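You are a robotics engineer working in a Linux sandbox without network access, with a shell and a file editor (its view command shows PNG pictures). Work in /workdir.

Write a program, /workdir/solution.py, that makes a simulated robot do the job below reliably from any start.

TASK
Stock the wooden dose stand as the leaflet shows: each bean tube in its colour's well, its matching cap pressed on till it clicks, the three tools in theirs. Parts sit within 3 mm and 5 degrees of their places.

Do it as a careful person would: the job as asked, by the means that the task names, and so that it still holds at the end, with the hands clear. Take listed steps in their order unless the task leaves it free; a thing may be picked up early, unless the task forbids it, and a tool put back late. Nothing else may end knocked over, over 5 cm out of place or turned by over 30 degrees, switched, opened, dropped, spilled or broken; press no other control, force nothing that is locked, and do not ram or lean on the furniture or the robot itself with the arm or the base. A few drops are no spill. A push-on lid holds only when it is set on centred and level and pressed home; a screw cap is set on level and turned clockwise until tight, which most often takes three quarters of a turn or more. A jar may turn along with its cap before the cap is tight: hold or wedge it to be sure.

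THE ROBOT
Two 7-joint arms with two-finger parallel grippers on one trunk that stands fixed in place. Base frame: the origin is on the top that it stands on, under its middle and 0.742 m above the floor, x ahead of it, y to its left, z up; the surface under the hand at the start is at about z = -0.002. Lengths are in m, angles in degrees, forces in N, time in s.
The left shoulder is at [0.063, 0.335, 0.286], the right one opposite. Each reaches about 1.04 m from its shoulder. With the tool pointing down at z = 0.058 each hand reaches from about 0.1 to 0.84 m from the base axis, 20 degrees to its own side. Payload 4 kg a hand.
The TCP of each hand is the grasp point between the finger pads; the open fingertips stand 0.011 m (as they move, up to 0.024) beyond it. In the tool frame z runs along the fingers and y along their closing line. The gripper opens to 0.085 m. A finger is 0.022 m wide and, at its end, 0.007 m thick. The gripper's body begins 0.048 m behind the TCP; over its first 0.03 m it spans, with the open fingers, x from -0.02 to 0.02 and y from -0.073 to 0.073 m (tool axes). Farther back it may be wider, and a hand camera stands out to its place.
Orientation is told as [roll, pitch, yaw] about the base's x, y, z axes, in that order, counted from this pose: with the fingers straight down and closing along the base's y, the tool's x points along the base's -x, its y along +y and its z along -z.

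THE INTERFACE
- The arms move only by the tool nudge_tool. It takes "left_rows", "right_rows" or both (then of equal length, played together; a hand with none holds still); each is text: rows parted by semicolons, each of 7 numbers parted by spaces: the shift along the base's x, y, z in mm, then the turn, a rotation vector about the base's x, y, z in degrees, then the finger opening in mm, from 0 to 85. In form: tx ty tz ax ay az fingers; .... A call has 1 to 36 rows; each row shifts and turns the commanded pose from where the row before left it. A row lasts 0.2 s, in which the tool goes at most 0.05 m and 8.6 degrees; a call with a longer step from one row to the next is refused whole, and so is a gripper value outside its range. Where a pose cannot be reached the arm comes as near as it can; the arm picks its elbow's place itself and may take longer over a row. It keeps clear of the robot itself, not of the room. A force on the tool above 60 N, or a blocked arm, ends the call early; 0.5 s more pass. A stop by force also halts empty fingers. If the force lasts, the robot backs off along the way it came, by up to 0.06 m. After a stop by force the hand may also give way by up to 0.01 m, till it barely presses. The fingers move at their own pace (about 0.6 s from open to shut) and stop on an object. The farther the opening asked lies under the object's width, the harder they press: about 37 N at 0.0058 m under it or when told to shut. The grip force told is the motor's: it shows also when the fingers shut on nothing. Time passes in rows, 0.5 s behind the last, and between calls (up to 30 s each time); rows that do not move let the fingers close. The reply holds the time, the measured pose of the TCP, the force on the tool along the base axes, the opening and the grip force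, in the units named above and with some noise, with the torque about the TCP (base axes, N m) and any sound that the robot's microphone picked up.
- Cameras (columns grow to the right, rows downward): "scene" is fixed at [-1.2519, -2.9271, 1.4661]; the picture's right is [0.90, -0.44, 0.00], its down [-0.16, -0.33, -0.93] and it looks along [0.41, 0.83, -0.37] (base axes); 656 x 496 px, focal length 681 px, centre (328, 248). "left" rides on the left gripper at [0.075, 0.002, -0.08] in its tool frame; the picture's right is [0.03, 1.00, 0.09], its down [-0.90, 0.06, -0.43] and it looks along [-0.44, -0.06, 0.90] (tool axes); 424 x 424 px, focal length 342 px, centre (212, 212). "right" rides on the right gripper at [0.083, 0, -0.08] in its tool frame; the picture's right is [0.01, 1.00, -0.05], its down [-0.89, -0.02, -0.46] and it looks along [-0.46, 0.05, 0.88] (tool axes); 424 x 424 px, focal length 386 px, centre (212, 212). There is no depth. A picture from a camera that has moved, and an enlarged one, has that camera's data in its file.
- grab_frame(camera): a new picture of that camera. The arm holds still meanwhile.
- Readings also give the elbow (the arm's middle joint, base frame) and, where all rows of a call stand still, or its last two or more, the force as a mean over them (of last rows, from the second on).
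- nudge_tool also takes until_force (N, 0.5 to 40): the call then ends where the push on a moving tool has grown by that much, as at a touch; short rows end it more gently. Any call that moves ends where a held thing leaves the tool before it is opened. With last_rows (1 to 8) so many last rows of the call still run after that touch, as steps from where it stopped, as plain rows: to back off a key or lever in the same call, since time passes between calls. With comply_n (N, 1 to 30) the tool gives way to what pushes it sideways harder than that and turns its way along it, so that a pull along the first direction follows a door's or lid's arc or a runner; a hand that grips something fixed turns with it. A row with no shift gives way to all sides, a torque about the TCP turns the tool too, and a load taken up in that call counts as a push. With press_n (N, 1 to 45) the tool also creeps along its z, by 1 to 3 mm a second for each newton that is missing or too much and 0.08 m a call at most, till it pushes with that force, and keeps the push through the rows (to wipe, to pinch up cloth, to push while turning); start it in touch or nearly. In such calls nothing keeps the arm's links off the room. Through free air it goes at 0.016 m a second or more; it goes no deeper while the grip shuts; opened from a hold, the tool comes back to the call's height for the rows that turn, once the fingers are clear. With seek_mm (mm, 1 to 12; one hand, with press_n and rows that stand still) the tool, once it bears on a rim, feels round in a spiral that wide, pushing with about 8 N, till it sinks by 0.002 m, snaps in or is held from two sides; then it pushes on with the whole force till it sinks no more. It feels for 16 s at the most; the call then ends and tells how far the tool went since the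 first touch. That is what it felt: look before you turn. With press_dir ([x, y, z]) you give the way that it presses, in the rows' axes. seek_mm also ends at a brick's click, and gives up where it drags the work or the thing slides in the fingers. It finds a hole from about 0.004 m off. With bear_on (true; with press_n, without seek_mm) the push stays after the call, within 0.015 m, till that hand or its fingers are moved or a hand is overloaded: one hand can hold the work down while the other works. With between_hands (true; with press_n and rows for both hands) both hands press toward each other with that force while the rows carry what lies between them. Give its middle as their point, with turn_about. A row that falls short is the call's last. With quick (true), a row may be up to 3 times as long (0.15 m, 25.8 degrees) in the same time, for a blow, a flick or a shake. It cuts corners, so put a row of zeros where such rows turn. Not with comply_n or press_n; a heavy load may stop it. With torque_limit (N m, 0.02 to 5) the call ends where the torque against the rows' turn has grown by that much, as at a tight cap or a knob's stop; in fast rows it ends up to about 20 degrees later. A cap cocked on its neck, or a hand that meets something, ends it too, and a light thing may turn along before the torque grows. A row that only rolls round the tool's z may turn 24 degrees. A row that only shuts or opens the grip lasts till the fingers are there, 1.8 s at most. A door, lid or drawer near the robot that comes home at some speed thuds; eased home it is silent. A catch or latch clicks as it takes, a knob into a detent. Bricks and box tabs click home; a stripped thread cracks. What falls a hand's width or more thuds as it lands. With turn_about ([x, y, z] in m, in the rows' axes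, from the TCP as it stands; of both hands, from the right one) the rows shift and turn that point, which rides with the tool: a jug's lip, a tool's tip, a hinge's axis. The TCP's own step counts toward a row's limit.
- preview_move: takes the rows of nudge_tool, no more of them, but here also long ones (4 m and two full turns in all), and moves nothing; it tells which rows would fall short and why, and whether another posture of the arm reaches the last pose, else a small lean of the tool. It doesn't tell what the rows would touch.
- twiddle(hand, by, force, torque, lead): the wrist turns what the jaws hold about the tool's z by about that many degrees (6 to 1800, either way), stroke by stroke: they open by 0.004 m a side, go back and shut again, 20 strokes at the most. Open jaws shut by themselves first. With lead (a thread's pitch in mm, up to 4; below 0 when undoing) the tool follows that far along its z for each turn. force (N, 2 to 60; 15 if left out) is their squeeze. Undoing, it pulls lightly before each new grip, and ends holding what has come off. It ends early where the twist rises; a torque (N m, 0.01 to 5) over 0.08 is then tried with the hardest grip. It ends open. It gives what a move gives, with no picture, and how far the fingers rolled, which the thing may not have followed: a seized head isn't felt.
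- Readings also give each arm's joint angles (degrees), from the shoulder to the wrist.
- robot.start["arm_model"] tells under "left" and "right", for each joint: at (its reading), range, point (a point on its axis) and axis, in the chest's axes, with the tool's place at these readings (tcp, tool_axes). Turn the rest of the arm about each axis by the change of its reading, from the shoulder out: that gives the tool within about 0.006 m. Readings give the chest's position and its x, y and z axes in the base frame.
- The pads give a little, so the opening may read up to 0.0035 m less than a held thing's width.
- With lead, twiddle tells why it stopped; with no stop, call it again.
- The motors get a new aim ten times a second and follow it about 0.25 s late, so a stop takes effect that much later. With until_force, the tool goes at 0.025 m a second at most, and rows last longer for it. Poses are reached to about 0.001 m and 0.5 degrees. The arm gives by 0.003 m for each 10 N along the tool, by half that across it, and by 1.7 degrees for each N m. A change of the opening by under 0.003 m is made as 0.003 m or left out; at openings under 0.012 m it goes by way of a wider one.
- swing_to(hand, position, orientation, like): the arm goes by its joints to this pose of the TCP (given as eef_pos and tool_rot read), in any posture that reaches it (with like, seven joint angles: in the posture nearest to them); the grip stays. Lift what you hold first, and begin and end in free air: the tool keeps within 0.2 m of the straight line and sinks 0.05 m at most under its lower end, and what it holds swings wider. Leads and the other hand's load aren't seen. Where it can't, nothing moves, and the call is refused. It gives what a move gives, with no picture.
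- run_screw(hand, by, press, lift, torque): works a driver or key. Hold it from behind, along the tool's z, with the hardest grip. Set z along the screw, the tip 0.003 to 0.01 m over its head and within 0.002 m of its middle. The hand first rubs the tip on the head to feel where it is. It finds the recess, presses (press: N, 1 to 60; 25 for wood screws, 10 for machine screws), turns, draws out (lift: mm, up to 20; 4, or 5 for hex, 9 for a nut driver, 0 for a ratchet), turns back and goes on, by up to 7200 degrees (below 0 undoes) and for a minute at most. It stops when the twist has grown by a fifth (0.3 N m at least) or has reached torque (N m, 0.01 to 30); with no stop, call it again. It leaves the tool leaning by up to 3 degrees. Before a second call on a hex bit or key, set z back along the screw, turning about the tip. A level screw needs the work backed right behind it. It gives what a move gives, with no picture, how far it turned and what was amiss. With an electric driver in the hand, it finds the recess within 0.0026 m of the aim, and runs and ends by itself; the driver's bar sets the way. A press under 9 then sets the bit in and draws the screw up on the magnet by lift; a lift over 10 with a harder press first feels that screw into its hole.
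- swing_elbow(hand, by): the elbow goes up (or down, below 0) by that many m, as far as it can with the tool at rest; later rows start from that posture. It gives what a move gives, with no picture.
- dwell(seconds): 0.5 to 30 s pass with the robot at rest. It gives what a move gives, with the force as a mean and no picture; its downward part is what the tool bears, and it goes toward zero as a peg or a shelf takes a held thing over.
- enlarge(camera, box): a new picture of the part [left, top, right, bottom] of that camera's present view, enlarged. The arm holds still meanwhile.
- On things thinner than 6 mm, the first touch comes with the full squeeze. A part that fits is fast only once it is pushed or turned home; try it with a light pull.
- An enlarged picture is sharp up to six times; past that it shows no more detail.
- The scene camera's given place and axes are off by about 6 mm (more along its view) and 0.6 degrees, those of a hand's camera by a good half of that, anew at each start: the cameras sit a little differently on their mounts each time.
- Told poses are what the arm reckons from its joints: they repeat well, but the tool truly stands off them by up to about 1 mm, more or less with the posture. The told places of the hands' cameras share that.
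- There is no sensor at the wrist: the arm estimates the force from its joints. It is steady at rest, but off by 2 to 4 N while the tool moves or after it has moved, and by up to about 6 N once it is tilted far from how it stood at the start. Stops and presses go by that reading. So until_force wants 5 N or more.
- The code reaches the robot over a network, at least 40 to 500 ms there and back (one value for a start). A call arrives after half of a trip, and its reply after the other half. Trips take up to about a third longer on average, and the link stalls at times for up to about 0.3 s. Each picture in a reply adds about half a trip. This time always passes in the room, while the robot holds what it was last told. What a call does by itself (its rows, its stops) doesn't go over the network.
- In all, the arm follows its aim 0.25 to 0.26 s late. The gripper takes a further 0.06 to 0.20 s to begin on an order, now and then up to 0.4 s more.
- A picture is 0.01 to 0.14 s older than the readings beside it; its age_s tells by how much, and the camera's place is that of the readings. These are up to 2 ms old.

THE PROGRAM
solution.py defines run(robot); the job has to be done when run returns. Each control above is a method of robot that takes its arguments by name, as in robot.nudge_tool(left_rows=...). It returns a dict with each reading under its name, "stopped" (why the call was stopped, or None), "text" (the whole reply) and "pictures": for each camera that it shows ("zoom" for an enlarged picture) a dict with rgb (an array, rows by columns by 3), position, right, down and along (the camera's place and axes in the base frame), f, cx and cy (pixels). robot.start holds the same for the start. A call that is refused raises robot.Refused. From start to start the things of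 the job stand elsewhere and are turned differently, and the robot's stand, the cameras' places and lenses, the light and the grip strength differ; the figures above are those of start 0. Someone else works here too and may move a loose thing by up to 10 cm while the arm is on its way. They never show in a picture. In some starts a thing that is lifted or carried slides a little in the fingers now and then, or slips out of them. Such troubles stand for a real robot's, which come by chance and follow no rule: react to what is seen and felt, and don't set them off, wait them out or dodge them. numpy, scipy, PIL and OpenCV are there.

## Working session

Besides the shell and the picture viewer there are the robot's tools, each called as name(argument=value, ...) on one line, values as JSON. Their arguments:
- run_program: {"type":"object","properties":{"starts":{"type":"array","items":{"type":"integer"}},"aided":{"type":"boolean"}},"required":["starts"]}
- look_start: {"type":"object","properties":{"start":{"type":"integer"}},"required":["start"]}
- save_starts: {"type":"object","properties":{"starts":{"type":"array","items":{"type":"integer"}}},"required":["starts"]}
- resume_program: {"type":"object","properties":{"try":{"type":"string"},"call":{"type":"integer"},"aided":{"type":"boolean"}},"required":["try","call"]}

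Start 0 reads:
time_s: 0.0
left_eef_pos: [0.2883, 0.2414, 0.3163]
left_tool_rot: [0.0, -0.1, 0.0]
left_contact_force: [0.0, 0.0, 0.0]
left_ft_torque: [0.0, 0.0, 0.0]
left_width: 0.0852
left_grip_force: 0.0
left_joint angles: [32.5, -8.7, 9.7, 112.6, 1.5, 75.9, 156.7]
left_elbow: [0.01, 0.3678, 0.702]
right_eef_pos: [0.3736, -0.0458, 0.2924]
right_tool_rot: [0.0, 0.0, 0.0]
right_contact_force: [0.0, 0.0, 0.0]
right_ft_torque: [0.0, 0.0, 0.0]
right_width: 0.0852
right_grip_force: 0.0
right_joint angles: [35.2, 17.2, -9.1, 89.0, 2.8, 74.1, 135.2]
right_elbow: [0.1639, -0.263, 0.6882]
chest position: [0.0, -0.0001, 0.2858]
chest axes: [[1.0, -0.0001, 0.0], [0.0001, 1.0, 0.0], [0.0, 0.0, 1.0]]
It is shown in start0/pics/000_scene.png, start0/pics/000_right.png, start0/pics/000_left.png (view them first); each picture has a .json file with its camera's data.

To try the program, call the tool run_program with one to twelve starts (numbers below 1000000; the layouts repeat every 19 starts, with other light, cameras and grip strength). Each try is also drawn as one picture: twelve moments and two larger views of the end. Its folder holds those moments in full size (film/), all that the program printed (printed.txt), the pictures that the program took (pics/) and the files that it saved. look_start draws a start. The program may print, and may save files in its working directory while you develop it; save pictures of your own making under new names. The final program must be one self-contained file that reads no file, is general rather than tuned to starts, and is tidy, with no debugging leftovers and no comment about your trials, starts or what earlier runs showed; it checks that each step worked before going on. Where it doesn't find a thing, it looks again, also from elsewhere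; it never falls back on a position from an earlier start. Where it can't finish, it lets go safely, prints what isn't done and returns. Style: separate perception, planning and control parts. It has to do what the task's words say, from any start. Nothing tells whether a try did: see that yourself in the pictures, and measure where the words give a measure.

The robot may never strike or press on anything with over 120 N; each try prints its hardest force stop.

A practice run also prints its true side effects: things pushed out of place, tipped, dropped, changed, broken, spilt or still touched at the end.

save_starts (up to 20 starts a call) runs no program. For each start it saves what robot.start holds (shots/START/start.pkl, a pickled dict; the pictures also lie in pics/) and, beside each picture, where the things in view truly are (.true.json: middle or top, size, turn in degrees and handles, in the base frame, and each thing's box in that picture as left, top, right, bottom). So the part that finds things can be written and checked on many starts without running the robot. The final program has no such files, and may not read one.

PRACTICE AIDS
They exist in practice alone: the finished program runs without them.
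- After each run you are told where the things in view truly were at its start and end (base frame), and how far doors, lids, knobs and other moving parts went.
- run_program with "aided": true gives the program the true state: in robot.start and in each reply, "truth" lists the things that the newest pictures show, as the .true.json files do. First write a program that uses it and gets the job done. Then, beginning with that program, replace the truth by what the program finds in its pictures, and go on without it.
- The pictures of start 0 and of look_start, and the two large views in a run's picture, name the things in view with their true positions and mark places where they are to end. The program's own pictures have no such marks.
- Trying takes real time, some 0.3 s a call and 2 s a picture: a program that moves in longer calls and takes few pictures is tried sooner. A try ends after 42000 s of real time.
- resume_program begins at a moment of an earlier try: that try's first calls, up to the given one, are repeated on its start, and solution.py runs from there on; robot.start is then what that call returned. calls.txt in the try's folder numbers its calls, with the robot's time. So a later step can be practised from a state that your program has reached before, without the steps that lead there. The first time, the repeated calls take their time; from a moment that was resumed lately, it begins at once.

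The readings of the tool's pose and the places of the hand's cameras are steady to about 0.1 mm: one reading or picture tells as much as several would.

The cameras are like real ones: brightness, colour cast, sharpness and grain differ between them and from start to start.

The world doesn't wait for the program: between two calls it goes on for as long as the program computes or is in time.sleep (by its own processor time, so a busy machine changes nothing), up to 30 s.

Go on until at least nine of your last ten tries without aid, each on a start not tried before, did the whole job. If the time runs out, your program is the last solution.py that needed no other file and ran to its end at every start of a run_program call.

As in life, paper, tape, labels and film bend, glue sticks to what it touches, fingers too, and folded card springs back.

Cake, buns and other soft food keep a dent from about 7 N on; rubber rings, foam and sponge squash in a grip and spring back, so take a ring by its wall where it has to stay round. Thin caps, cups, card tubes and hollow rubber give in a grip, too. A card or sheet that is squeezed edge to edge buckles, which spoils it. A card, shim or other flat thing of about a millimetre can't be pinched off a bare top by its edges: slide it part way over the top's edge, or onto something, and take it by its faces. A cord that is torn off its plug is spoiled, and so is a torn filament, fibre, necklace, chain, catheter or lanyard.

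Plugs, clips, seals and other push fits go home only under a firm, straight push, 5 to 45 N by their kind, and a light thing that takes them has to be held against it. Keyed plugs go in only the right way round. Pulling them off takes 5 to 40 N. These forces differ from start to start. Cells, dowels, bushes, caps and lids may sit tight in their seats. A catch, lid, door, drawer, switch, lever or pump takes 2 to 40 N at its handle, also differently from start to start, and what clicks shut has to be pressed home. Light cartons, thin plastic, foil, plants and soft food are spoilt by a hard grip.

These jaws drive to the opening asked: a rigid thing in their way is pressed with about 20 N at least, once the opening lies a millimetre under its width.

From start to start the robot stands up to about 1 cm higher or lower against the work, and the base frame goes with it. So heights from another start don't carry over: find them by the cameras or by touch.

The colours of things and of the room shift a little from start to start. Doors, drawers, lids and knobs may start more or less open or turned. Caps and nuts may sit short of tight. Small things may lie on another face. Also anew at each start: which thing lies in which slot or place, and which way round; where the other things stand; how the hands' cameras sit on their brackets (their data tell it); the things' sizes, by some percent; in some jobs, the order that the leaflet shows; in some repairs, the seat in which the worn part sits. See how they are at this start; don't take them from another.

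```bash
cd /workdir; ls -laR . | head -50; cat start0/pics/*.json; nproc; free -g; python3 -c "import cv2, scipy, numpy; print(cv2.__version__, scipy.__version__, numpy.__version__)"
```

```text
.:
total 16
drwxr-xr-x  4 agent agent 4096 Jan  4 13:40 .
drwxr-xr-x 22 root  root  4096 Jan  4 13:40 ..
drwxr-xr-x  2 agent agent 4096 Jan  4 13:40 pics
drwxr-xr-x  3 agent agent 4096 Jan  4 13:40 start0

./pics:
total 8
drwxr-xr-x 2 agent agent 4096 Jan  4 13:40 .
drwxr-xr-x 4 agent agent 4096 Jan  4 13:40 ..

./start0:
total 12
drwxr-xr-x 3 agent agent 4096 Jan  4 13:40 .
drwxr-xr-x 4 agent agent 4096 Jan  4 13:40 ..
drwxr-xr-x 2 agent agent 4096 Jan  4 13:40 pics

./start0/pics:
total 912
drwxr-xr-x 2 agent agent   4096 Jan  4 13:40 .
drwxr-xr-x 3 agent agent   4096 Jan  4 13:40 ..
-rw-r--r-- 1 agent agent    199 Jan  1  1970 000_left.json
-rw-r--r-- 1 agent agent 247079 Jan  1  1970 000_left.png
-rw-r--r-- 1 agent agent    199 Jan  1  1970 000_right.json
-rw-r--r-- 1 agent agent 272442 Jan  1  1970 000_right.png
-rw-r--r-- 1 agent agent    200 Jan  1  1970 000_scene.json
-rw-r--r-- 1 agent agent 386955 Jan  1  1970 000_scene.png
{"position": [0.2128, 0.2444, 0.3961], "right": [-0.0302, 0.9958, -0.0864], "down": [0.8977, 0.065, 0.4359], "along": [0.4396, -0.0643, -0.8959], "f": 341.7, "cx": 212.0, "cy": 212.0, "age_s": 0.019}{"position": [0.2905, -0.0475, 0.3717], "right": [-0.0076, 0.9986, 0.0526], "down": [0.886, -0.0177, 0.4634], "along": [0.4637, 0.0502, -0.8846], "f": 385.6, "cx": 212.0, "cy": 212.0, "age_s": 0.027}{"position": [-1.2519, -2.9271, 1.4661], "right": [0.8994, -0.4372, 0.0], "down": [-0.1627, -0.3348, -0.9281], "along": [0.4057, 0.8347, -0.3723], "f": 681.4, "cx": 328.0, "cy": 248.0, "age_s": 0.023}2
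               total        used        free      shared  buff/cache   available
Mem:               3           0           3           0           0           3
Swap:              0           0           0
4.12.0 1.16.1 2.3.5
```

View /workdir/start0/pics/000_scene.png

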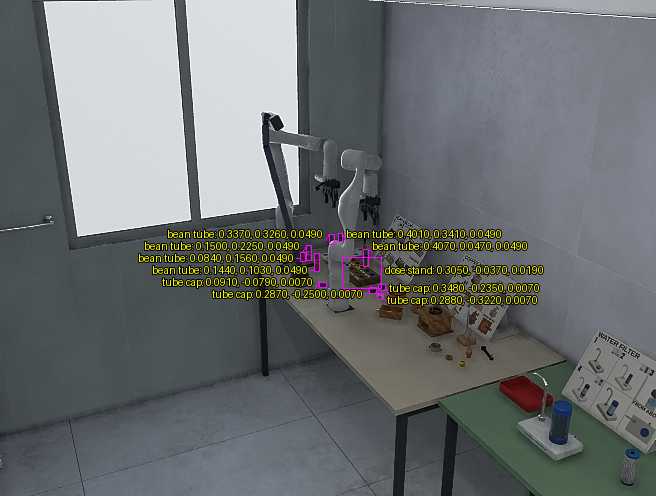

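View /workdir/start0/pics/000_right.png

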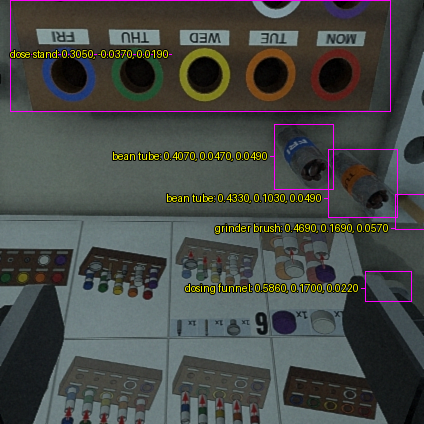

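View /workdir/start0/pics/000_left.png

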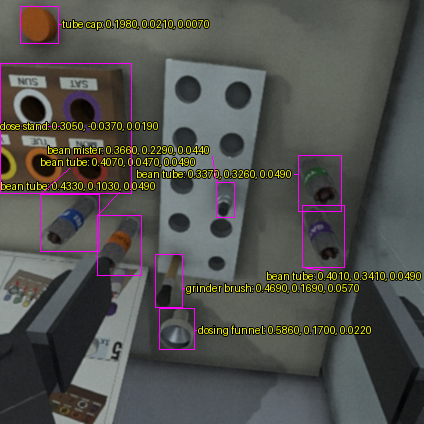

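save_starts(starts=[0,1,2,3,4,5,6,7,8,9,10,11,12,13,14,15,16,17,18])

```text
shots/0: start.pkl, pics/000_scene.true.json, pics/000_right.true.json, pics/000_left.true.json
shots/1: start.pkl, pics/000_scene.true.json, pics/000_right.true.json, pics/000_left.true.json
shots/2: start.pkl, pics/000_scene.true.json, pics/000_right.true.json, pics/000_left.true.json
shots/3: start.pkl, pics/000_scene.true.json, pics/000_right.true.json, pics/000_left.true.json
shots/4: start.pkl, pics/000_scene.true.json, pics/000_right.true.json, pics/000_left.true.json
shots/5: start.pkl, pics/000_scene.true.json, pics/000_right.true.json, pics/000_left.true.json
shots/6: start.pkl, pics/000_scene.true.json, pics/000_right.true.json, pics/000_left.true.json
shots/7: start.pkl, pics/000_scene.true.json, pics/000_right.true.json, pics/000_left.true.json
shots/8: start.pkl, pics/000_scene.true.json, pics/000_right.true.json, pics/000_left.true.json
shots/9: start.pkl, pics/000_scene.true.json, pics/000_right.true.json, pics/000_left.true.json
shots/10: start.pkl, pics/000_scene.true.json, pics/000_right.true.json, pics/000_left.true.json
shots/11: start.pkl, pics/000_scene.true.json, pics/000_right.true.json, pics/000_left.true.json
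shots/12: start.pkl, pics/000_scene.true.json, pics/000_right.true.json, pics/000_left.true.json
shots/13: start.pkl, pics/000_scene.true.json, pics/000_right.true.json, pics/000_left.true.json
shots/14: start.pkl, pics/000_scene.true.json, pics/000_right.true.json, pics/000_left.true.json
shots/15: start.pkl, pics/000_scene.true.json, pics/000_right.true.json, pics/000_left.true.json
shots/16: start.pkl, pics/000_scene.true.json, pics/000_right.true.json, pics/000_left.true.json
shots/17: start.pkl, pics/000_scene.true.json, pics/000_right.true.json, pics/000_left.true.json
shots/18: start.pkl, pics/000_scene.true.json, pics/000_right.true.json, pics/000_left.true.json
```

look_start(start=1)

```text
time_s: 0.0
left_eef_pos: [0.4397, 0.3192, 0.3456]
left_tool_rot: [0.0, 0.0, -0.1]
left_contact_force: [0.0, 0.0, 0.0]
left_ft_torque: [0.0, 0.0, 0.0]
left_width: 0.0852
left_grip_force: 0.0
left_joint angles: [-44.5, 18.6, -62.8, 87.6, 16.6, 83.9, 161.2]
left_elbow: [0.146, 0.427, 0.6858]
right_eef_pos: [0.4492, -0.0979, 0.2936]
right_tool_rot: [-0.1, 0.1, 0.0]
right_contact_force: [0.0, 0.0, 0.0]
right_ft_torque: [0.0, 0.0, 0.0]
right_width: 0.0852
right_grip_force: 0.0
right_joint angles: [11.1, 23.6, -29.6, 82.5, 11.7, 77.1, 138.8]
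right_elbow: [0.2229, -0.304, 0.673]
chest position: [0.0, 0.0, 0.2857]
chest axes: [[1.0, -0.0004, 0.0], [0.0004, 1.0, 0.0], [0.0, 0.0, 1.0]]
pictures: runs/002_start1/pics/000_scene.png, runs/002_start1/pics/000_right.png, runs/002_start1/pics/000_left.png
```

```bash
cd /workdir; for f in shots/0/pics/*.true.json; do echo $f; python3 -c "
import json,sys
d=json.load(open('$f'))
if isinstance(d,list):
    for x in d: print(x)
else:
    for k,v in d.items():
        if isinstance(v,list):
            print(k)
            for x in v: print('  ',x)
        else: print(k,v)
"; done; python3 -c "
import pickle
d=pickle.load(open('shots/0/start.pkl','rb'))
for k,v in d.items():
    if k=='pictures':
        for c,p in v.items(): print(c,{a:(b if a!='rgb' else b.shape) for a,b in p.items()})
    else: print(k,repr(v))
"
```

```text
shots/0/pics/000_left.true.json
time_s 0.0
things
   {'name': 'bean tube', 'centre': [0.084, 0.156, 0.049], 'size': [0.027, 0.027, 0.101], 'yaw': -40.0, 'tilt': 0, 'foot_top_z': [-0.002, 0.099]}
   {'name': 'bean tube', 'centre': [0.433, 0.103, 0.049], 'size': [0.027, 0.027, 0.101], 'yaw': -127.0, 'tilt': 0, 'foot_top_z': [-0.002, 0.099], 'box': [97, 215, 141, 275]}
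   {'name': 'bean tube', 'centre': [0.144, 0.103, 0.049], 'size': [0.027, 0.027, 0.101], 'yaw': -107.0, 'tilt': 0, 'foot_top_z': [-0.002, 0.099]}
   {'name': 'bean tube', 'centre': [0.337, 0.326, 0.049], 'size': [0.027, 0.027, 0.101], 'yaw': -142.0, 'tilt': 0, 'foot_top_z': [-0.002, 0.099], 'box': [298, 155, 341, 211]}
   {'name': 'bean tube', 'centre': [0.407, 0.047, 0.049], 'size': [0.027, 0.027, 0.101], 'yaw': 66.0, 'tilt': 0, 'foot_top_z': [-0.002, 0.099], 'box': [40, 194, 99, 251]}
   {'name': 'bean tube', 'centre': [0.401, 0.341, 0.049], 'size': [0.027, 0.027, 0.101], 'yaw': -41.0, 'tilt': 0, 'foot_top_z': [-0.002, 0.099], 'box': [302, 205, 344, 267]}
   {'name': 'bean tube', 'centre': [0.15, 0.225, 0.049], 'size': [0.027, 0.027, 0.101], 'yaw': -94.0, 'tilt': 0, 'foot_top_z': [-0.002, 0.099]}
   {'name': 'bean mister', 'centre': [0.366, 0.229, 0.044], 'size': [0.017, 0.017, 0.08], 'yaw': -144.0, 'tilt': 0, 'foot_top_z': [0.004, 0.085], 'box': [216, 182, 234, 217]}
   {'name': 'grinder brush', 'centre': [0.469, 0.169, 0.057], 'size': [0.017, 0.017, 0.106], 'yaw': -82.0, 'tilt': 0, 'foot_top_z': [0.004, 0.11], 'box': [155, 254, 182, 307]}
   {'name': 'dosing funnel', 'centre': [0.586, 0.17, 0.022], 'size': [0.048, 0.048, 0.048], 'yaw': -14.0, 'tilt': 0, 'foot_top_z': [-0.002, 0.046], 'box': [159, 308, 194, 349]}
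   {'name': 'tube cap', 'centre': [0.198, 0.021, 0.007], 'size': [0.033, 0.033, 0.016], 'yaw': -38.0, 'tilt': 0, 'foot_top_z': [-0.002, 0.015], 'box': [20, 6, 58, 43]}
   {'name': 'tube cap', 'centre': [0.287, -0.25, 0.007], 'size': [0.033, 0.033, 0.016], 'yaw': 60.0, 'tilt': 0, 'foot_top_z': [-0.002, 0.015]}
   {'name': 'tube cap', 'centre': [0.348, -0.235, 0.007], 'size': [0.033, 0.033, 0.016], 'yaw': 13.0, 'tilt': 0, 'foot_top_z': [-0.002, 0.015]}
   {'name': 'tube cap', 'centre': [0.091, -0.079, 0.007], 'size': [0.033, 0.033, 0.016], 'yaw': 115.0, 'tilt': 0, 'foot_top_z': [-0.002, 0.015]}
   {'name': 'tube cap', 'centre': [0.288, -0.322, 0.007], 'size': [0.033, 0.033, 0.016], 'yaw': -112.0, 'tilt': 0, 'foot_top_z': [-0.002, 0.015]}
   {'name': 'dose stand', 'centre': [0.305, -0.037, 0.019], 'size': [0.287, 0.134, 0.041], 'yaw': -90.0, 'tilt': 0, 'foot_top_z': [-0.002, 0.04], 'box': [0, 63, 131, 193]}
shots/0/pics/000_right.true.json
time_s 0.0
things
   {'name': 'bean tube', 'centre': [0.084, 0.156, 0.049], 'size': [0.027, 0.027, 0.101], 'yaw': -40.0, 'tilt': 0, 'foot_top_z': [-0.002, 0.099]}
   {'name': 'bean tube', 'centre': [0.433, 0.103, 0.049], 'size': [0.027, 0.027, 0.101], 'yaw': -127.0, 'tilt': 0, 'foot_top_z': [-0.002, 0.099], 'box': [328, 149, 397, 217]}
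   {'name': 'bean tube', 'centre': [0.144, 0.103, 0.049], 'size': [0.027, 0.027, 0.101], 'yaw': -107.0, 'tilt': 0, 'foot_top_z': [-0.002, 0.099]}
   {'name': 'bean tube', 'centre': [0.337, 0.326, 0.049], 'size': [0.027, 0.027, 0.101], 'yaw': -142.0, 'tilt': 0, 'foot_top_z': [-0.002, 0.099]}
   {'name': 'bean tube', 'centre': [0.407, 0.047, 0.049], 'size': [0.027, 0.027, 0.101], 'yaw': 66.0, 'tilt': 0, 'foot_top_z': [-0.002, 0.099], 'box': [274, 124, 333, 189]}
   {'name': 'bean tube', 'centre': [0.401, 0.341, 0.049], 'size': [0.027, 0.027, 0.101], 'yaw': -41.0, 'tilt': 0, 'foot_top_z': [-0.002, 0.099]}
   {'name': 'bean tube', 'centre': [0.15, 0.225, 0.049], 'size': [0.027, 0.027, 0.101], 'yaw': -94.0, 'tilt': 0, 'foot_top_z': [-0.002, 0.099]}
   {'name': 'bean mister', 'centre': [0.366, 0.229, 0.044], 'size': [0.017, 0.017, 0.08], 'yaw': -144.0, 'tilt': 0, 'foot_top_z': [0.004, 0.085]}
   {'name': 'grinder brush', 'centre': [0.469, 0.169, 0.057], 'size': [0.017, 0.017, 0.106], 'yaw': -82.0, 'tilt': 0, 'foot_top_z': [0.004, 0.11], 'box': [395, 194, 424, 229]}
   {'name': 'dosing funnel', 'centre': [0.586, 0.17, 0.022], 'size': [0.048, 0.048, 0.048], 'yaw': -14.0, 'tilt': 0, 'foot_top_z': [-0.002, 0.046], 'box': [365, 271, 411, 301]}
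   {'name': 'tube cap', 'centre': [0.198, 0.021, 0.007], 'size': [0.033, 0.033, 0.016], 'yaw': -38.0, 'tilt': 0, 'foot_top_z': [-0.002, 0.015]}
   {'name': 'tube cap', 'centre': [0.287, -0.25, 0.007], 'size': [0.033, 0.033, 0.016], 'yaw': 60.0, 'tilt': 0, 'foot_top_z': [-0.002, 0.015]}
   {'name': 'tube cap', 'centre': [0.348, -0.235, 0.007], 'size': [0.033, 0.033, 0.016], 'yaw': 13.0, 'tilt': 0, 'foot_top_z': [-0.002, 0.015]}
   {'name': 'tube cap', 'centre': [0.091, -0.079, 0.007], 'size': [0.033, 0.033, 0.016], 'yaw': 115.0, 'tilt': 0, 'foot_top_z': [-0.002, 0.015]}
   {'name': 'tube cap', 'centre': [0.288, -0.322, 0.007], 'size': [0.033, 0.033, 0.016], 'yaw': -112.0, 'tilt': 0, 'foot_top_z': [-0.002, 0.015]}
   {'name': 'dose stand', 'centre': [0.305, -0.037, 0.019], 'size': [0.287, 0.134, 0.041], 'yaw': -90.0, 'tilt': 0, 'foot_top_z': [-0.002, 0.04], 'box': [10, 0, 390, 111]}
shots/0/pics/000_scene.true.json
time_s 0.0
things
   {'name': 'bean tube', 'centre': [0.084, 0.156, 0.049], 'size': [0.027, 0.027, 0.101], 'yaw': -40.0, 'tilt': 0, 'foot_top_z': [-0.002, 0.099], 'box': [300, 252, 305, 261]}
   {'name': 'bean tube', 'centre': [0.433, 0.103, 0.049], 'size': [0.027, 0.027, 0.101], 'yaw': -127.0, 'tilt': 0, 'foot_top_z': [-0.002, 0.099]}
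   {'name': 'bean tube', 'centre': [0.144, 0.103, 0.049], 'size': [0.027, 0.027, 0.101], 'yaw': -107.0, 'tilt': 0, 'foot_top_z': [-0.002, 0.099], 'box': [314, 253, 319, 271]}
   {'name': 'bean tube', 'centre': [0.337, 0.326, 0.049], 'size': [0.027, 0.027, 0.101], 'yaw': -142.0, 'tilt': 0, 'foot_top_z': [-0.002, 0.099], 'box': [329, 234, 334, 244]}
   {'name': 'bean tube', 'centre': [0.407, 0.047, 0.049], 'size': [0.027, 0.027, 0.101], 'yaw': 66.0, 'tilt': 0, 'foot_top_z': [-0.002, 0.099], 'box': [363, 249, 368, 266]}
   {'name': 'bean tube', 'centre': [0.401, 0.341, 0.049], 'size': [0.027, 0.027, 0.101], 'yaw': -41.0, 'tilt': 0, 'foot_top_z': [-0.002, 0.099], 'box': [338, 233, 342, 241]}
   {'name': 'bean tube', 'centre': [0.15, 0.225, 0.049], 'size': [0.027, 0.027, 0.101], 'yaw': -94.0, 'tilt': 0, 'foot_top_z': [-0.002, 0.099], 'box': [306, 245, 311, 260]}
   {'name': 'bean mister', 'centre': [0.366, 0.229, 0.044], 'size': [0.017, 0.017, 0.08], 'yaw': -144.0, 'tilt': 0, 'foot_top_z': [0.004, 0.085]}
   {'name': 'grinder brush', 'centre': [0.469, 0.169, 0.057], 'size': [0.017, 0.017, 0.106], 'yaw': -82.0, 'tilt': 0, 'foot_top_z': [0.004, 0.11]}
   {'name': 'dosing funnel', 'centre': [0.586, 0.17, 0.022], 'size': [0.048, 0.048, 0.048], 'yaw': -14.0, 'tilt': 0, 'foot_top_z': [-0.002, 0.046]}
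   {'name': 'tube cap', 'centre': [0.198, 0.021, 0.007], 'size': [0.033, 0.033, 0.016], 'yaw': -38.0, 'tilt': 0, 'foot_top_z': [-0.002, 0.015]}
   {'name': 'tube cap', 'centre': [0.287, -0.25, 0.007], 'size': [0.033, 0.033, 0.016], 'yaw': 60.0, 'tilt': 0, 'foot_top_z': [-0.002, 0.015], 'box': [369, 287, 376, 293]}
   {'name': 'tube cap', 'centre': [0.348, -0.235, 0.007], 'size': [0.033, 0.033, 0.016], 'yaw': 13.0, 'tilt': 0, 'foot_top_z': [-0.002, 0.015], 'box': [378, 284, 385, 290]}
   {'name': 'tube cap', 'centre': [0.091, -0.079, 0.007], 'size': [0.033, 0.033, 0.016], 'yaw': 115.0, 'tilt': 0, 'foot_top_z': [-0.002, 0.015], 'box': [319, 282, 326, 287]}
   {'name': 'tube cap', 'centre': [0.288, -0.322, 0.007], 'size': [0.033, 0.033, 0.016], 'yaw': -112.0, 'tilt': 0, 'foot_top_z': [-0.002, 0.015], 'box': [377, 293, 383, 299]}
   {'name': 'dose stand', 'centre': [0.305, -0.037, 0.019], 'size': [0.287, 0.134, 0.041], 'yaw': -90.0, 'tilt': 0, 'foot_top_z': [-0.002, 0.04], 'box': [342, 257, 381, 288]}
stopped None
text 'time_s: 0.0\nleft_eef_pos: [0.2883, 0.2414, 0.3163]\nleft_tool_rot: [0.0, -0.1, 0.0]\nleft_contact_force: [0.0, 0.0, 0.0]\nleft_ft_torque: [0.0, 0.0, 0.0]\nleft_width: 0.0852\nleft_grip_force: 0.0\nleft_joint angles: [32.5, -8.7, 9.7, 112.6, 1.5, 75.9, 156.7]\nleft_elbow: [0.01, 0.3678, 0.702]\nright_eef_pos: [0.3736, -0.0458, 0.2924]\nright_tool_rot: [0.0, 0.0, 0.0]\nright_contact_force: [0.0, 0.0, 0.0]\nright_ft_torque: [0.0, 0.0, 0.0]\nright_width: 0.0852\nright_grip_force: 0.0\nright_joint angles: [35.2, 17.2, -9.1, 89.0, 2.8, 74.1, 135.2]\nright_elbow: [0.1639, -0.263, 0.6882]\nchest position: [0.0, -0.0001, 0.2858]\nchest axes: [[1.0, -0.0001, 0.0], [0.0001, 1.0, 0.0], [0.0, 0.0, 1.0]]'
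time_s 0.0
left_eef_pos [0.2883, 0.2414, 0.3163]
left_tool_rot [0.0, -0.1, 0.0]
left_contact_force [0.0, 0.0, 0.0]
left_ft_torque [0.0, 0.0, 0.0]
left_width 0.0852
left_grip_force 0.0
left_joint angles [32.5, -8.7, 9.7, 112.6, 1.5, 75.9, 156.7]
left_elbow [0.01, 0.3678, 0.702]
right_eef_pos [0.3736, -0.0458, 0.2924]
right_tool_rot [0.0, 0.0, 0.0]
right_contact_force [0.0, 0.0, 0.0]
right_ft_torque [0.0, 0.0, 0.0]
right_width 0.0852
right_grip_force 0.0
right_joint angles [35.2, 17.2, -9.1, 89.0, 2.8, 74.1, 135.2]
right_elbow [0.1639, -0.263, 0.6882]
chest position [0.0, -0.0001, 0.2858]
chest axes [[1.0, -0.0001, 0.0], [0.0001, 1.0, 0.0], [0.0, 0.0, 1.0]]
scene {'position': array([-1.2519, -2.9271,  1.4661]), 'right': array([ 0.8994, -0.4372,  0.    ]), 'down': array([-0.1627, -0.3348, -0.9281]), 'along': array([ 0.4057,  0.8347, -0.3723]), 'f': 681.4, 'cx': 328.0, 'cy': 248.0, 'age_s': 0.023, 'rgb': (496, 656, 3)}
right {'position': array([ 0.2905, -0.0475,  0.3717]), 'right': array([-0.0076,  0.9986,  0.0526]), 'down': array([ 0.886 , -0.0177,  0.4634]), 'along': array([ 0.4637,  0.0502, -0.8846]), 'f': 385.6, 'cx': 212.0, 'cy': 212.0, 'age_s': 0.027, 'rgb': (424, 424, 3)}
left {'position': array([0.2128, 0.2444, 0.3961]), 'right': array([-0.0302,  0.9958, -0.0864]), 'down': array([0.8977, 0.065 , 0.4359]), 'along': array([ 0.4396, -0.0643, -0.8959]), 'f': 341.7, 'cx': 212.0, 'cy': 212.0, 'age_s': 0.019, 'rgb': (424, 424, 3)}
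arm_model {'left': {'at': [32.47, -8.65, 9.68, 112.6, 1.52, 75.89, 156.72], 'range': [[-175.0, 175.0], [-126.0, 126.0], [-175.0, 175.0], [2.0, 145.0], [-175.0, 175.0], [-117.0, 117.0], [-175.0, 175.0]], 'point': [[0.06, 0.33, -0.1283], [0.0629, 0.3345, 0.0], [0.0396, 0.3569, 0.208], [0.0104, 0.368, 0.4162], [0.1937, 0.2823, 0.3657], [0.288, 0.2416, 0.3399], [0.2881, 0.2414, 0.1725]], 'axis': [[0.0, 0.0, -1.0], [0.5368, 0.8437, 0.0], [-0.1269, 0.0808, 0.9886], [0.389, 0.9209, -0.0253], [0.8912, -0.3831, -0.243], [0.395, 0.9187, 0.0004], [0.0009, 0.0001, -1.0]], 'slides': [False, False, False, False, False, False, False], 'tcp': [0.2882, 0.2414, 0.0304], 'tool_axes': [[-1.0, -0.0002, -0.0009], [-0.0002, 1.0, 0.0], [0.0009, 0.0001, -1.0]]}, 'right': {'at': [35.22, 17.18, -9.13, 89.0, 2.79, 74.07, 135.24], 'range': [[-175.0, 175.0], [-126.0, 126.0], [-175.0, 175.0], [2.0, 145.0], [-175.0, 175.0], [-117.0, 117.0], [-175.0, 175.0]], 'point': [[0.06, -0.33, -0.1283], [0.0631, -0.3344, 0.0], [0.1175, -0.3038, 0.201], [0.1639, -0.2633, 0.4023], [0.3019, -0.1177, 0.3453], [0.3741, -0.0459, 0.3162], [0.3739, -0.0459, 0.1488]], 'axis': [[0.0, 0.0, 1.0], [-0.5768, 0.8169, 0.0], [-0.2413, -0.1704, -0.9554], [-0.6933, 0.7191, 0.0469], [-0.6831, -0.6766, 0.2749], [-0.7037, 0.7105, 0.0001], [0.0004, 0.0002, 1.0]], 'slides': [False, False, False, False, False, False, False], 'tcp': [0.3738, -0.0459, 0.0067], 'tool_axes': [[-1.0, 0.0006, 0.0004], [0.0006, 1.0, -0.0002], [-0.0004, -0.0002, -1.0]]}}
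```

View /workdir/runs/002_start1/pics/000_scene.png

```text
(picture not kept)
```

```bash
cd /workdir; mkdir -p dev; cat > dev/mont.py <<'E'
import pickle,numpy as np,cv2,json
for k,rng in enumerate([range(0,6),range(6,12),range(12,19)]):
    ims=[]
    for s in rng:
        d=pickle.load(open(f'shots/{s}/start.pkl','rb'))
        im=np.hstack([d['pictures']['right']['rgb'],d['pictures']['left']['rgb']]).copy()
        cv2.putText(im,str(s),(5,25),0,1,(255,255,0),2)
        ims.append(im)
    if len(ims)%2: ims.append(ims[0]*0)
    M=np.vstack([np.hstack(ims[i:i+2]) for i in range(0,len(ims),2)])
    cv2.imwrite(f'dev/m{k}.png',M[...,::-1])
for s in range(19):
    t=json.load(open(f'shots/{s}/pics/000_scene.true.json'))['things']
    print(s)
    for n in sorted(set(x['name'] for x in t)):
        xs=[x for x in t if x['name']==n]
        print('  ',n,xs[0]['size'],xs[0]['foot_top_z'],[ (x['centre'][0],x['centre'][1])+((x['yaw'],) if n in('dose stand','leaflet') or 'rack' in n else ())+(('tilt',x['tilt']) if x['tilt'] else ()) for x in xs])
E
python3 dev/mont.py
```

```text
0
   bean mister [0.017, 0.017, 0.08] [0.004, 0.085] [(0.366, 0.229)]
   bean tube [0.027, 0.027, 0.101] [-0.002, 0.099] [(0.084, 0.156), (0.433, 0.103), (0.144, 0.103), (0.337, 0.326), (0.407, 0.047), (0.401, 0.341), (0.15, 0.225)]
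   dose stand [0.287, 0.134, 0.041] [-0.002, 0.04] [(0.305, -0.037, -90.0)]
   dosing funnel [0.048, 0.048, 0.048] [-0.002, 0.046] [(0.586, 0.17)]
   grinder brush [0.017, 0.017, 0.106] [0.004, 0.11] [(0.469, 0.169)]
   tube cap [0.033, 0.033, 0.016] [-0.002, 0.015] [(0.198, 0.021), (0.287, -0.25), (0.348, -0.235), (0.091, -0.079), (0.288, -0.322)]
1
   bean mister [0.017, 0.017, 0.078] [0.002, 0.08] [(0.398, 0.331)]
   bean tube [0.026, 0.026, 0.098] [-0.004, 0.094] [(0.191, 0.3), (0.131, 0.102), (0.07, 0.099), (0.121, 0.263), (0.133, 0.048), (0.616, 0.225)]
   dose stand [0.28, 0.131, 0.04] [-0.004, 0.036] [(0.337, 0.023, -90.0)]
   dosing funnel [0.047, 0.047, 0.047] [-0.004, 0.043] [(0.475, 0.161)]
   grinder brush [0.017, 0.017, 0.104] [0.002, 0.105] [(0.487, 0.256)]
   leaflet [0.426, 0.195, 0.269] [-0.004, 0.265] [(0.627, -0.038, -90.0)]
   tube cap [0.032, 0.032, 0.016] [-0.004, 0.012] [(0.449, 0.007), (0.363, -0.174), (0.221, -0.214), (0.413, -0.29), (0.415, -0.193)]
2
   bean mister [0.018, 0.018, 0.083] [0.0, 0.083] [(0.328, 0.266)]
   bean tube [0.028, 0.028, 0.104] [-0.006, 0.098] [(0.43, 0.123), (0.153, 0.092), (0.122, 0.227), (0.505, 0.297), (0.388, 0.337), (0.568, 0.214)]
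   dose stand [0.297, 0.139, 0.043] [-0.006, 0.036] [(0.289, -0.029, -87.0)]
   dosing funnel [0.049, 0.049, 0.049] [-0.006, 0.043] [(0.172, 0.312)]
   grinder brush [0.018, 0.018, 0.11] [0.0, 0.109] [(0.442, 0.217)]
   leaflet [0.4, 0.183, 0.253] [-0.006, 0.246] [(0.568, -0.044, -87.0)]
   tube cap [0.034, 0.034, 0.017] [-0.006, 0.01] [(0.398, -0.094), (0.378, -0.231), (0.313, -0.293), (0.092, 0.055), (0.211, -0.422)]
3
   bean mister [0.017, 0.017, 0.079] [0.005, 0.085] [(0.446, 0.368)]
   bean tube [0.026, 0.026, 0.099] [0.0, 0.099] [(0.162, 0.237), (0.649, 0.392), (0.459, 0.463), (0.265, 0.054), (0.378, 0.452), (0.464, 0.257)]
   dosing funnel [0.047, 0.047, 0.047] [0.0, 0.047] [(0.537, 0.434)]
   grinder brush [0.017, 0.017, 0.105] [0.005, 0.11] [(0.548, 0.307)]
   tube cap [0.033, 0.033, 0.016] [0.0, 0.016] [(0.11, -0.119), (0.225, -0.034), (0.186, -0.113), (0.448, -0.241), (0.482, -0.046), (0.421, -0.166), (0.129, -0.256)]
4
   bean mister [0.017, 0.017, 0.079] [0.005, 0.084] [(0.372, 0.334)]
   bean tube [0.026, 0.026, 0.099] [-0.001, 0.098] [(0.323, 0.225), (0.16, 0.376), (0.438, 0.064), (0.425, 0.334), (0.519, 0.406), (0.149, 0.295), (0.439, 0.419)]
   dosing funnel [0.047, 0.047, 0.047] [-0.001, 0.046] [(0.342, 0.402)]
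   grinder brush [0.017, 0.017, 0.105] [0.005, 0.109] [(0.477, 0.28)]
   tube cap [0.033, 0.033, 0.016] [-0.001, 0.015] [(0.172, -0.023), (0.429, -0.044), (0.368, -0.185), (0.288, -0.142), (0.211, -0.16), (0.523, -0.265)]
5
   bean mister [0.018, 0.018, 0.082] [0.004, 0.087] [(0.384, 0.334)]
   bean tube [0.027, 0.027, 0.103] [-0.002, 0.101] [(0.176, 0.106), (0.649, 0.242), (0.429, 0.094), (0.579, 0.247), (0.197, 0.432), (0.2, 0.275), (0.483, 0.21)]
   dosing funnel [0.049, 0.049, 0.049] [-0.002, 0.047] [(0.432, 0.401)]
   grinder brush [0.018, 0.018, 0.109] [0.004, 0.113] [(0.495, 0.281)]
   tube cap [0.034, 0.034, 0.017] [-0.002, 0.015] [(0.472, -0.313), (0.265, -0.185), (0.277, -0.235), (0.03, -0.118), (0.43, -0.102)]
   tube holder [0.106, 0.274, 0.024] [-0.002, 0.022] [(0.385, 0.307)]
6
   bean tube [0.026, 0.026, 0.098] [-0.003, 0.095] [(0.473, -0.031), (0.447, 0.189), (0.241, 0.172), (0.186, 0.181)]
   copper hopper [0.092, 0.092, 0.065] [-0.003, 0.062] [(0.398, -0.286)]
   dose stand [0.281, 0.131, 0.04] [-0.003, 0.037] [(0.354, 0.081, -84.0)]
   grinder brush [0.017, 0.017, 0.104] [0.002, 0.106] [(0.492, 0.327)]
   leaflet [0.447, 0.205, 0.283] [-0.003, 0.279] [(0.626, 0.067, -79.0)]
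   tube cap [0.033, 0.033, 0.016] [-0.003, 0.013] [(0.251, -0.113), (0.46, -0.218), (0.259, -0.168), (0.373, -0.136), (0.462, -0.105)]
   tube holder [0.101, 0.262, 0.022] [-0.003, 0.019] [(0.389, 0.361)]
7
   bean mister [0.018, 0.018, 0.082] [0.001, 0.083] [(0.402, 0.333)]
   bean tube [0.027, 0.027, 0.103] [-0.005, 0.098] [(0.091, 0.119), (0.592, 0.257), (0.47, 0.017), (0.473, 0.185), (0.187, 0.146)]
   copper hopper [0.094, 0.094, 0.067] [-0.005, 0.062] [(0.432, -0.329)]
   dosing funnel [0.049, 0.049, 0.049] [-0.005, 0.044] [(0.66, 0.36)]
   grinder brush [0.018, 0.018, 0.109] [0.001, 0.11] [(0.507, 0.271)]
   tube cap [0.034, 0.034, 0.017] [-0.005, 0.012] [(0.449, -0.208), (0.339, -0.257), (0.514, -0.269), (0.241, -0.194), (0.304, -0.189), (0.272, -0.241)]
   tube holder [0.106, 0.274, 0.023] [-0.005, 0.019] [(0.4, 0.306)]
8
   bean mister [0.017, 0.017, 0.079] [-0.004, 0.075] [(0.378, 0.264)]
   bean tube [0.026, 0.026, 0.099] [-0.01, 0.089] [(0.157, 0.221), (0.445, 0.028), (0.394, 0.341), (0.4, 0.061), (0.449, 0.133), (0.091, 0.226), (0.181, 0.135)]
   dosing funnel [0.047, 0.047, 0.047] [-0.01, 0.037] [(0.36, 0.143)]
   grinder brush [0.017, 0.017, 0.105] [-0.004, 0.101] [(0.485, 0.212)]
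   tube cap [0.033, 0.033, 0.016] [-0.01, 0.006] [(0.156, 0.055), (0.156, -0.326), (0.097, -0.155), (0.396, -0.019), (0.394, -0.143), (0.192, -0.053)]
9
   bean tube [0.026, 0.026, 0.099] [-0.007, 0.091] [(0.363, 0.362), (0.147, 0.022), (0.582, 0.292), (0.16, 0.342), (0.097, 0.108), (0.44, 0.363), (0.403, 0.044)]
   dosing funnel [0.047, 0.047, 0.047] [-0.007, 0.04] [(0.14, 0.225)]
   grinder brush [0.017, 0.017, 0.105] [-0.002, 0.103] [(0.449, 0.256)]
   leaflet [0.412, 0.189, 0.26] [-0.007, 0.253] [(0.564, -0.016, -87.0)]
   tube cap [0.033, 0.033, 0.016] [-0.007, 0.009] [(0.169, -0.247), (0.391, -0.065), (0.44, -0.213), (0.405, -0.169), (0.541, -0.28)]
   tube holder [0.102, 0.264, 0.023] [-0.007, 0.015] [(0.341, 0.269)]
10
   bean mister [0.017, 0.017, 0.079] [0.004, 0.083] [(0.37, 0.318)]
   bean tube [0.026, 0.026, 0.099] [-0.002, 0.097] [(0.458, 0.179), (0.445, 0.105), (0.38, 0.395), (0.43, 0.41), (0.534, 0.31), (0.125, 0.239), (0.159, 0.126)]
   dosing funnel [0.047, 0.047, 0.047] [-0.002, 0.045] [(0.244, 0.378)]
   grinder brush [0.017, 0.017, 0.105] [0.004, 0.108] [(0.481, 0.279)]
   tube cap [0.033, 0.033, 0.016] [-0.002, 0.014] [(0.218, -0.23), (0.456, -0.014), (0.474, -0.242), (0.353, -0.159), (0.155, -0.313), (0.159, -0.032)]
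11
   bean mister [0.018, 0.018, 0.083] [-0.001, 0.082] [(0.424, 0.31)]
   bean tube [0.028, 0.028, 0.104] [-0.007, 0.097] [(0.111, 0.234), (0.195, 0.062), (0.501, 0.383), (0.23, 0.24), (0.637, 0.352), (0.13, 0.076), (0.234, 0.344)]
   dosing funnel [0.05, 0.05, 0.05] [-0.007, 0.042] [(0.447, 0.096)]
   grinder brush [0.018, 0.018, 0.11] [-0.001, 0.109] [(0.52, 0.231)]
   tube cap [0.034, 0.034, 0.017] [-0.007, 0.01] [(0.036, -0.211), (0.166, 0.013), (0.343, -0.187), (0.272, -0.242), (0.394, -0.328), (0.42, -0.218)]
12
   bean mister [0.017, 0.017, 0.078] [-0.002, 0.076] [(0.362, 0.209)]
   bean tube [0.026, 0.026, 0.098] [-0.008, 0.09] [(0.347, 0.308), (0.391, 0.094), (0.412, 0.02), (0.153, 0.083)]
   copper hopper [0.097, 0.097, 0.069] [-0.008, 0.062] [(0.268, -0.435)]
   dose stand [0.28, 0.13, 0.04] [-0.008, 0.033] [(0.262, -0.046, -93.0)]
   dosing funnel [0.047, 0.047, 0.047] [-0.008, 0.039] [(0.576, 0.165)]
   grinder brush [0.017, 0.017, 0.103] [-0.002, 0.101] [(0.461, 0.147)]
   leaflet [0.428, 0.196, 0.271] [-0.008, 0.263] [(0.534, -0.12, -95.0)]
   tube cap [0.032, 0.032, 0.016] [-0.008, 0.008] [(0.176, -0.3), (0.352, -0.242), (0.276, -0.3)]
   tube holder [0.101, 0.261, 0.022] [-0.008, 0.015] [(0.36, 0.183)]
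13
   bean tube [0.027, 0.027, 0.1] [-0.003, 0.097] [(0.448, 0.158), (0.174, 0.221), (0.471, 0.373)]
   copper hopper [0.085, 0.085, 0.06] [-0.003, 0.058] [(0.366, -0.356)]
   dose stand [0.285, 0.133, 0.041] [-0.003, 0.038] [(0.307, -0.016, -91.0)]
   dosing funnel [0.048, 0.048, 0.048] [-0.003, 0.045] [(0.515, 0.282)]
   grinder brush [0.017, 0.017, 0.106] [0.003, 0.109] [(0.473, 0.219)]
   leaflet [0.436, 0.2, 0.275] [-0.003, 0.273] [(0.587, -0.052, -91.0)]
   tube cap [0.033, 0.033, 0.016] [-0.003, 0.014] [(0.427, -0.035), (0.497, -0.326), (0.317, -0.246), (0.435, -0.279)]
   tube holder [0.103, 0.266, 0.023] [-0.003, 0.02] [(0.367, 0.248)]
14
   bean mister [0.018, 0.018, 0.082] [0.004, 0.086] [(0.447, 0.252)]
   bean tube [0.027, 0.027, 0.102] [-0.002, 0.1] [(0.531, 0.31), (0.12, 0.113), (0.472, 0.335), (0.509, 0.119)]
   copper hopper [0.089, 0.089, 0.063] [-0.002, 0.061] [(0.387, -0.391)]
   dose stand [0.292, 0.136, 0.042] [-0.002, 0.04] [(0.37, -0.041, -93.0)]
   dosing funnel [0.049, 0.049, 0.049] [-0.002, 0.047] [(0.495, 0.051)]
   grinder brush [0.018, 0.018, 0.108] [0.004, 0.112] [(0.551, 0.188)]
   hopper lid [0.092, 0.09, 0.023] [-0.002, 0.021] [(0.448, -0.492)]
   leaflet [0.394, 0.18, 0.249] [-0.002, 0.246] [(0.633, -0.067, -93.0)]
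   tube cap [0.034, 0.034, 0.017] [-0.002, 0.014] [(0.292, -0.29), (0.474, -0.125), (0.502, -0.396), (0.292, -0.23)]
   tube holder [0.105, 0.273, 0.023] [-0.002, 0.021] [(0.444, 0.225)]
15
   bean tube [0.027, 0.027, 0.1] [0.0, 0.099] [(0.383, 0.38), (0.391, 0.18), (0.1, 0.084), (0.173, 0.174), (0.164, 0.23)]
   dose stand [0.284, 0.133, 0.041] [0.0, 0.041] [(0.256, -0.015, -89.0)]
   dosing funnel [0.047, 0.047, 0.047] [0.0, 0.047] [(0.366, 0.029)]
   grinder brush [0.017, 0.017, 0.105] [0.006, 0.111] [(0.457, 0.26)]
   leaflet [0.439, 0.201, 0.277] [0.0, 0.277] [(0.54, -0.02, -91.0)]
   tube cap [0.033, 0.033, 0.016] [0.0, 0.016] [(0.368, -0.034), (0.079, -0.063), (0.261, -0.242), (0.321, -0.304), (0.359, -0.198), (0.147, -0.289)]
   tube holder [0.102, 0.265, 0.023] [0.0, 0.023] [(0.351, 0.286)]
16
   bean mister [0.018, 0.018, 0.083] [0.001, 0.084] [(0.39, 0.26)]
   bean tube [0.028, 0.028, 0.104] [-0.005, 0.099] [(0.423, 0.023), (0.153, 0.178), (0.559, 0.189), (0.213, 0.359), (0.425, 0.128), (0.079, 0.251), (0.268, 0.361)]
   dose stand [0.296, 0.138, 0.042] [-0.005, 0.038] [(0.291, -0.019, -100.0)]
   dosing funnel [0.049, 0.049, 0.049] [-0.005, 0.045] [(0.592, 0.308)]
   grinder brush [0.018, 0.018, 0.109] [0.001, 0.111] [(0.499, 0.201)]
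   leaflet [0.452, 0.207, 0.285] [-0.005, 0.281] [(0.574, -0.092, -96.0)]
   tube cap [0.034, 0.034, 0.017] [-0.005, 0.012] [(0.213, -0.22), (0.375, -0.371), (0.403, -0.178), (0.168, 0.04)]
17
   bean mister [0.017, 0.017, 0.081] [0.004, 0.085] [(0.359, 0.284)]
   bean tube [0.027, 0.027, 0.101] [-0.001, 0.1] [(0.318, 0.353), (0.149, 0.272), (0.556, 0.264), (0.433, 0.134), (0.35, 0.167), (0.266, 0.343)]
   dose stand [0.289, 0.135, 0.041] [-0.001, 0.04] [(0.321, -0.012, -89.0)]
   dosing funnel [0.048, 0.048, 0.048] [-0.001, 0.047] [(0.438, -0.008)]
   grinder brush [0.017, 0.017, 0.107] [0.004, 0.111] [(0.468, 0.232)]
   tube cap [0.033, 0.033, 0.016] [-0.001, 0.015] [(0.428, -0.192), (0.34, -0.254), (0.275, -0.265), (0.329, -0.322), (0.528, -0.334)]
   tube holder [0.104, 0.269, 0.023] [-0.001, 0.022] [(0.359, 0.257)]
18
   bean mister [0.018, 0.018, 0.083] [0.004, 0.087] [(0.392, 0.299)]
   bean tube [0.028, 0.028, 0.104] [-0.002, 0.102] [(0.251, 0.184), (0.562, 0.259), (0.492, 0.093), (0.463, 0.387), (0.391, 0.393), (0.124, 0.204)]
   dosing funnel [0.049, 0.049, 0.049] [-0.002, 0.047] [(0.322, 0.376)]
   grinder brush [0.018, 0.018, 0.109] [0.004, 0.113] [(0.506, 0.251)]
   tube cap [0.034, 0.034, 0.017] [-0.002, 0.015] [(0.213, -0.187), (0.341, -0.256), (0.225, -0.074), (0.284, -0.281), (0.498, -0.247), (0.477, -0.055), (0.473, 0.001)]
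```

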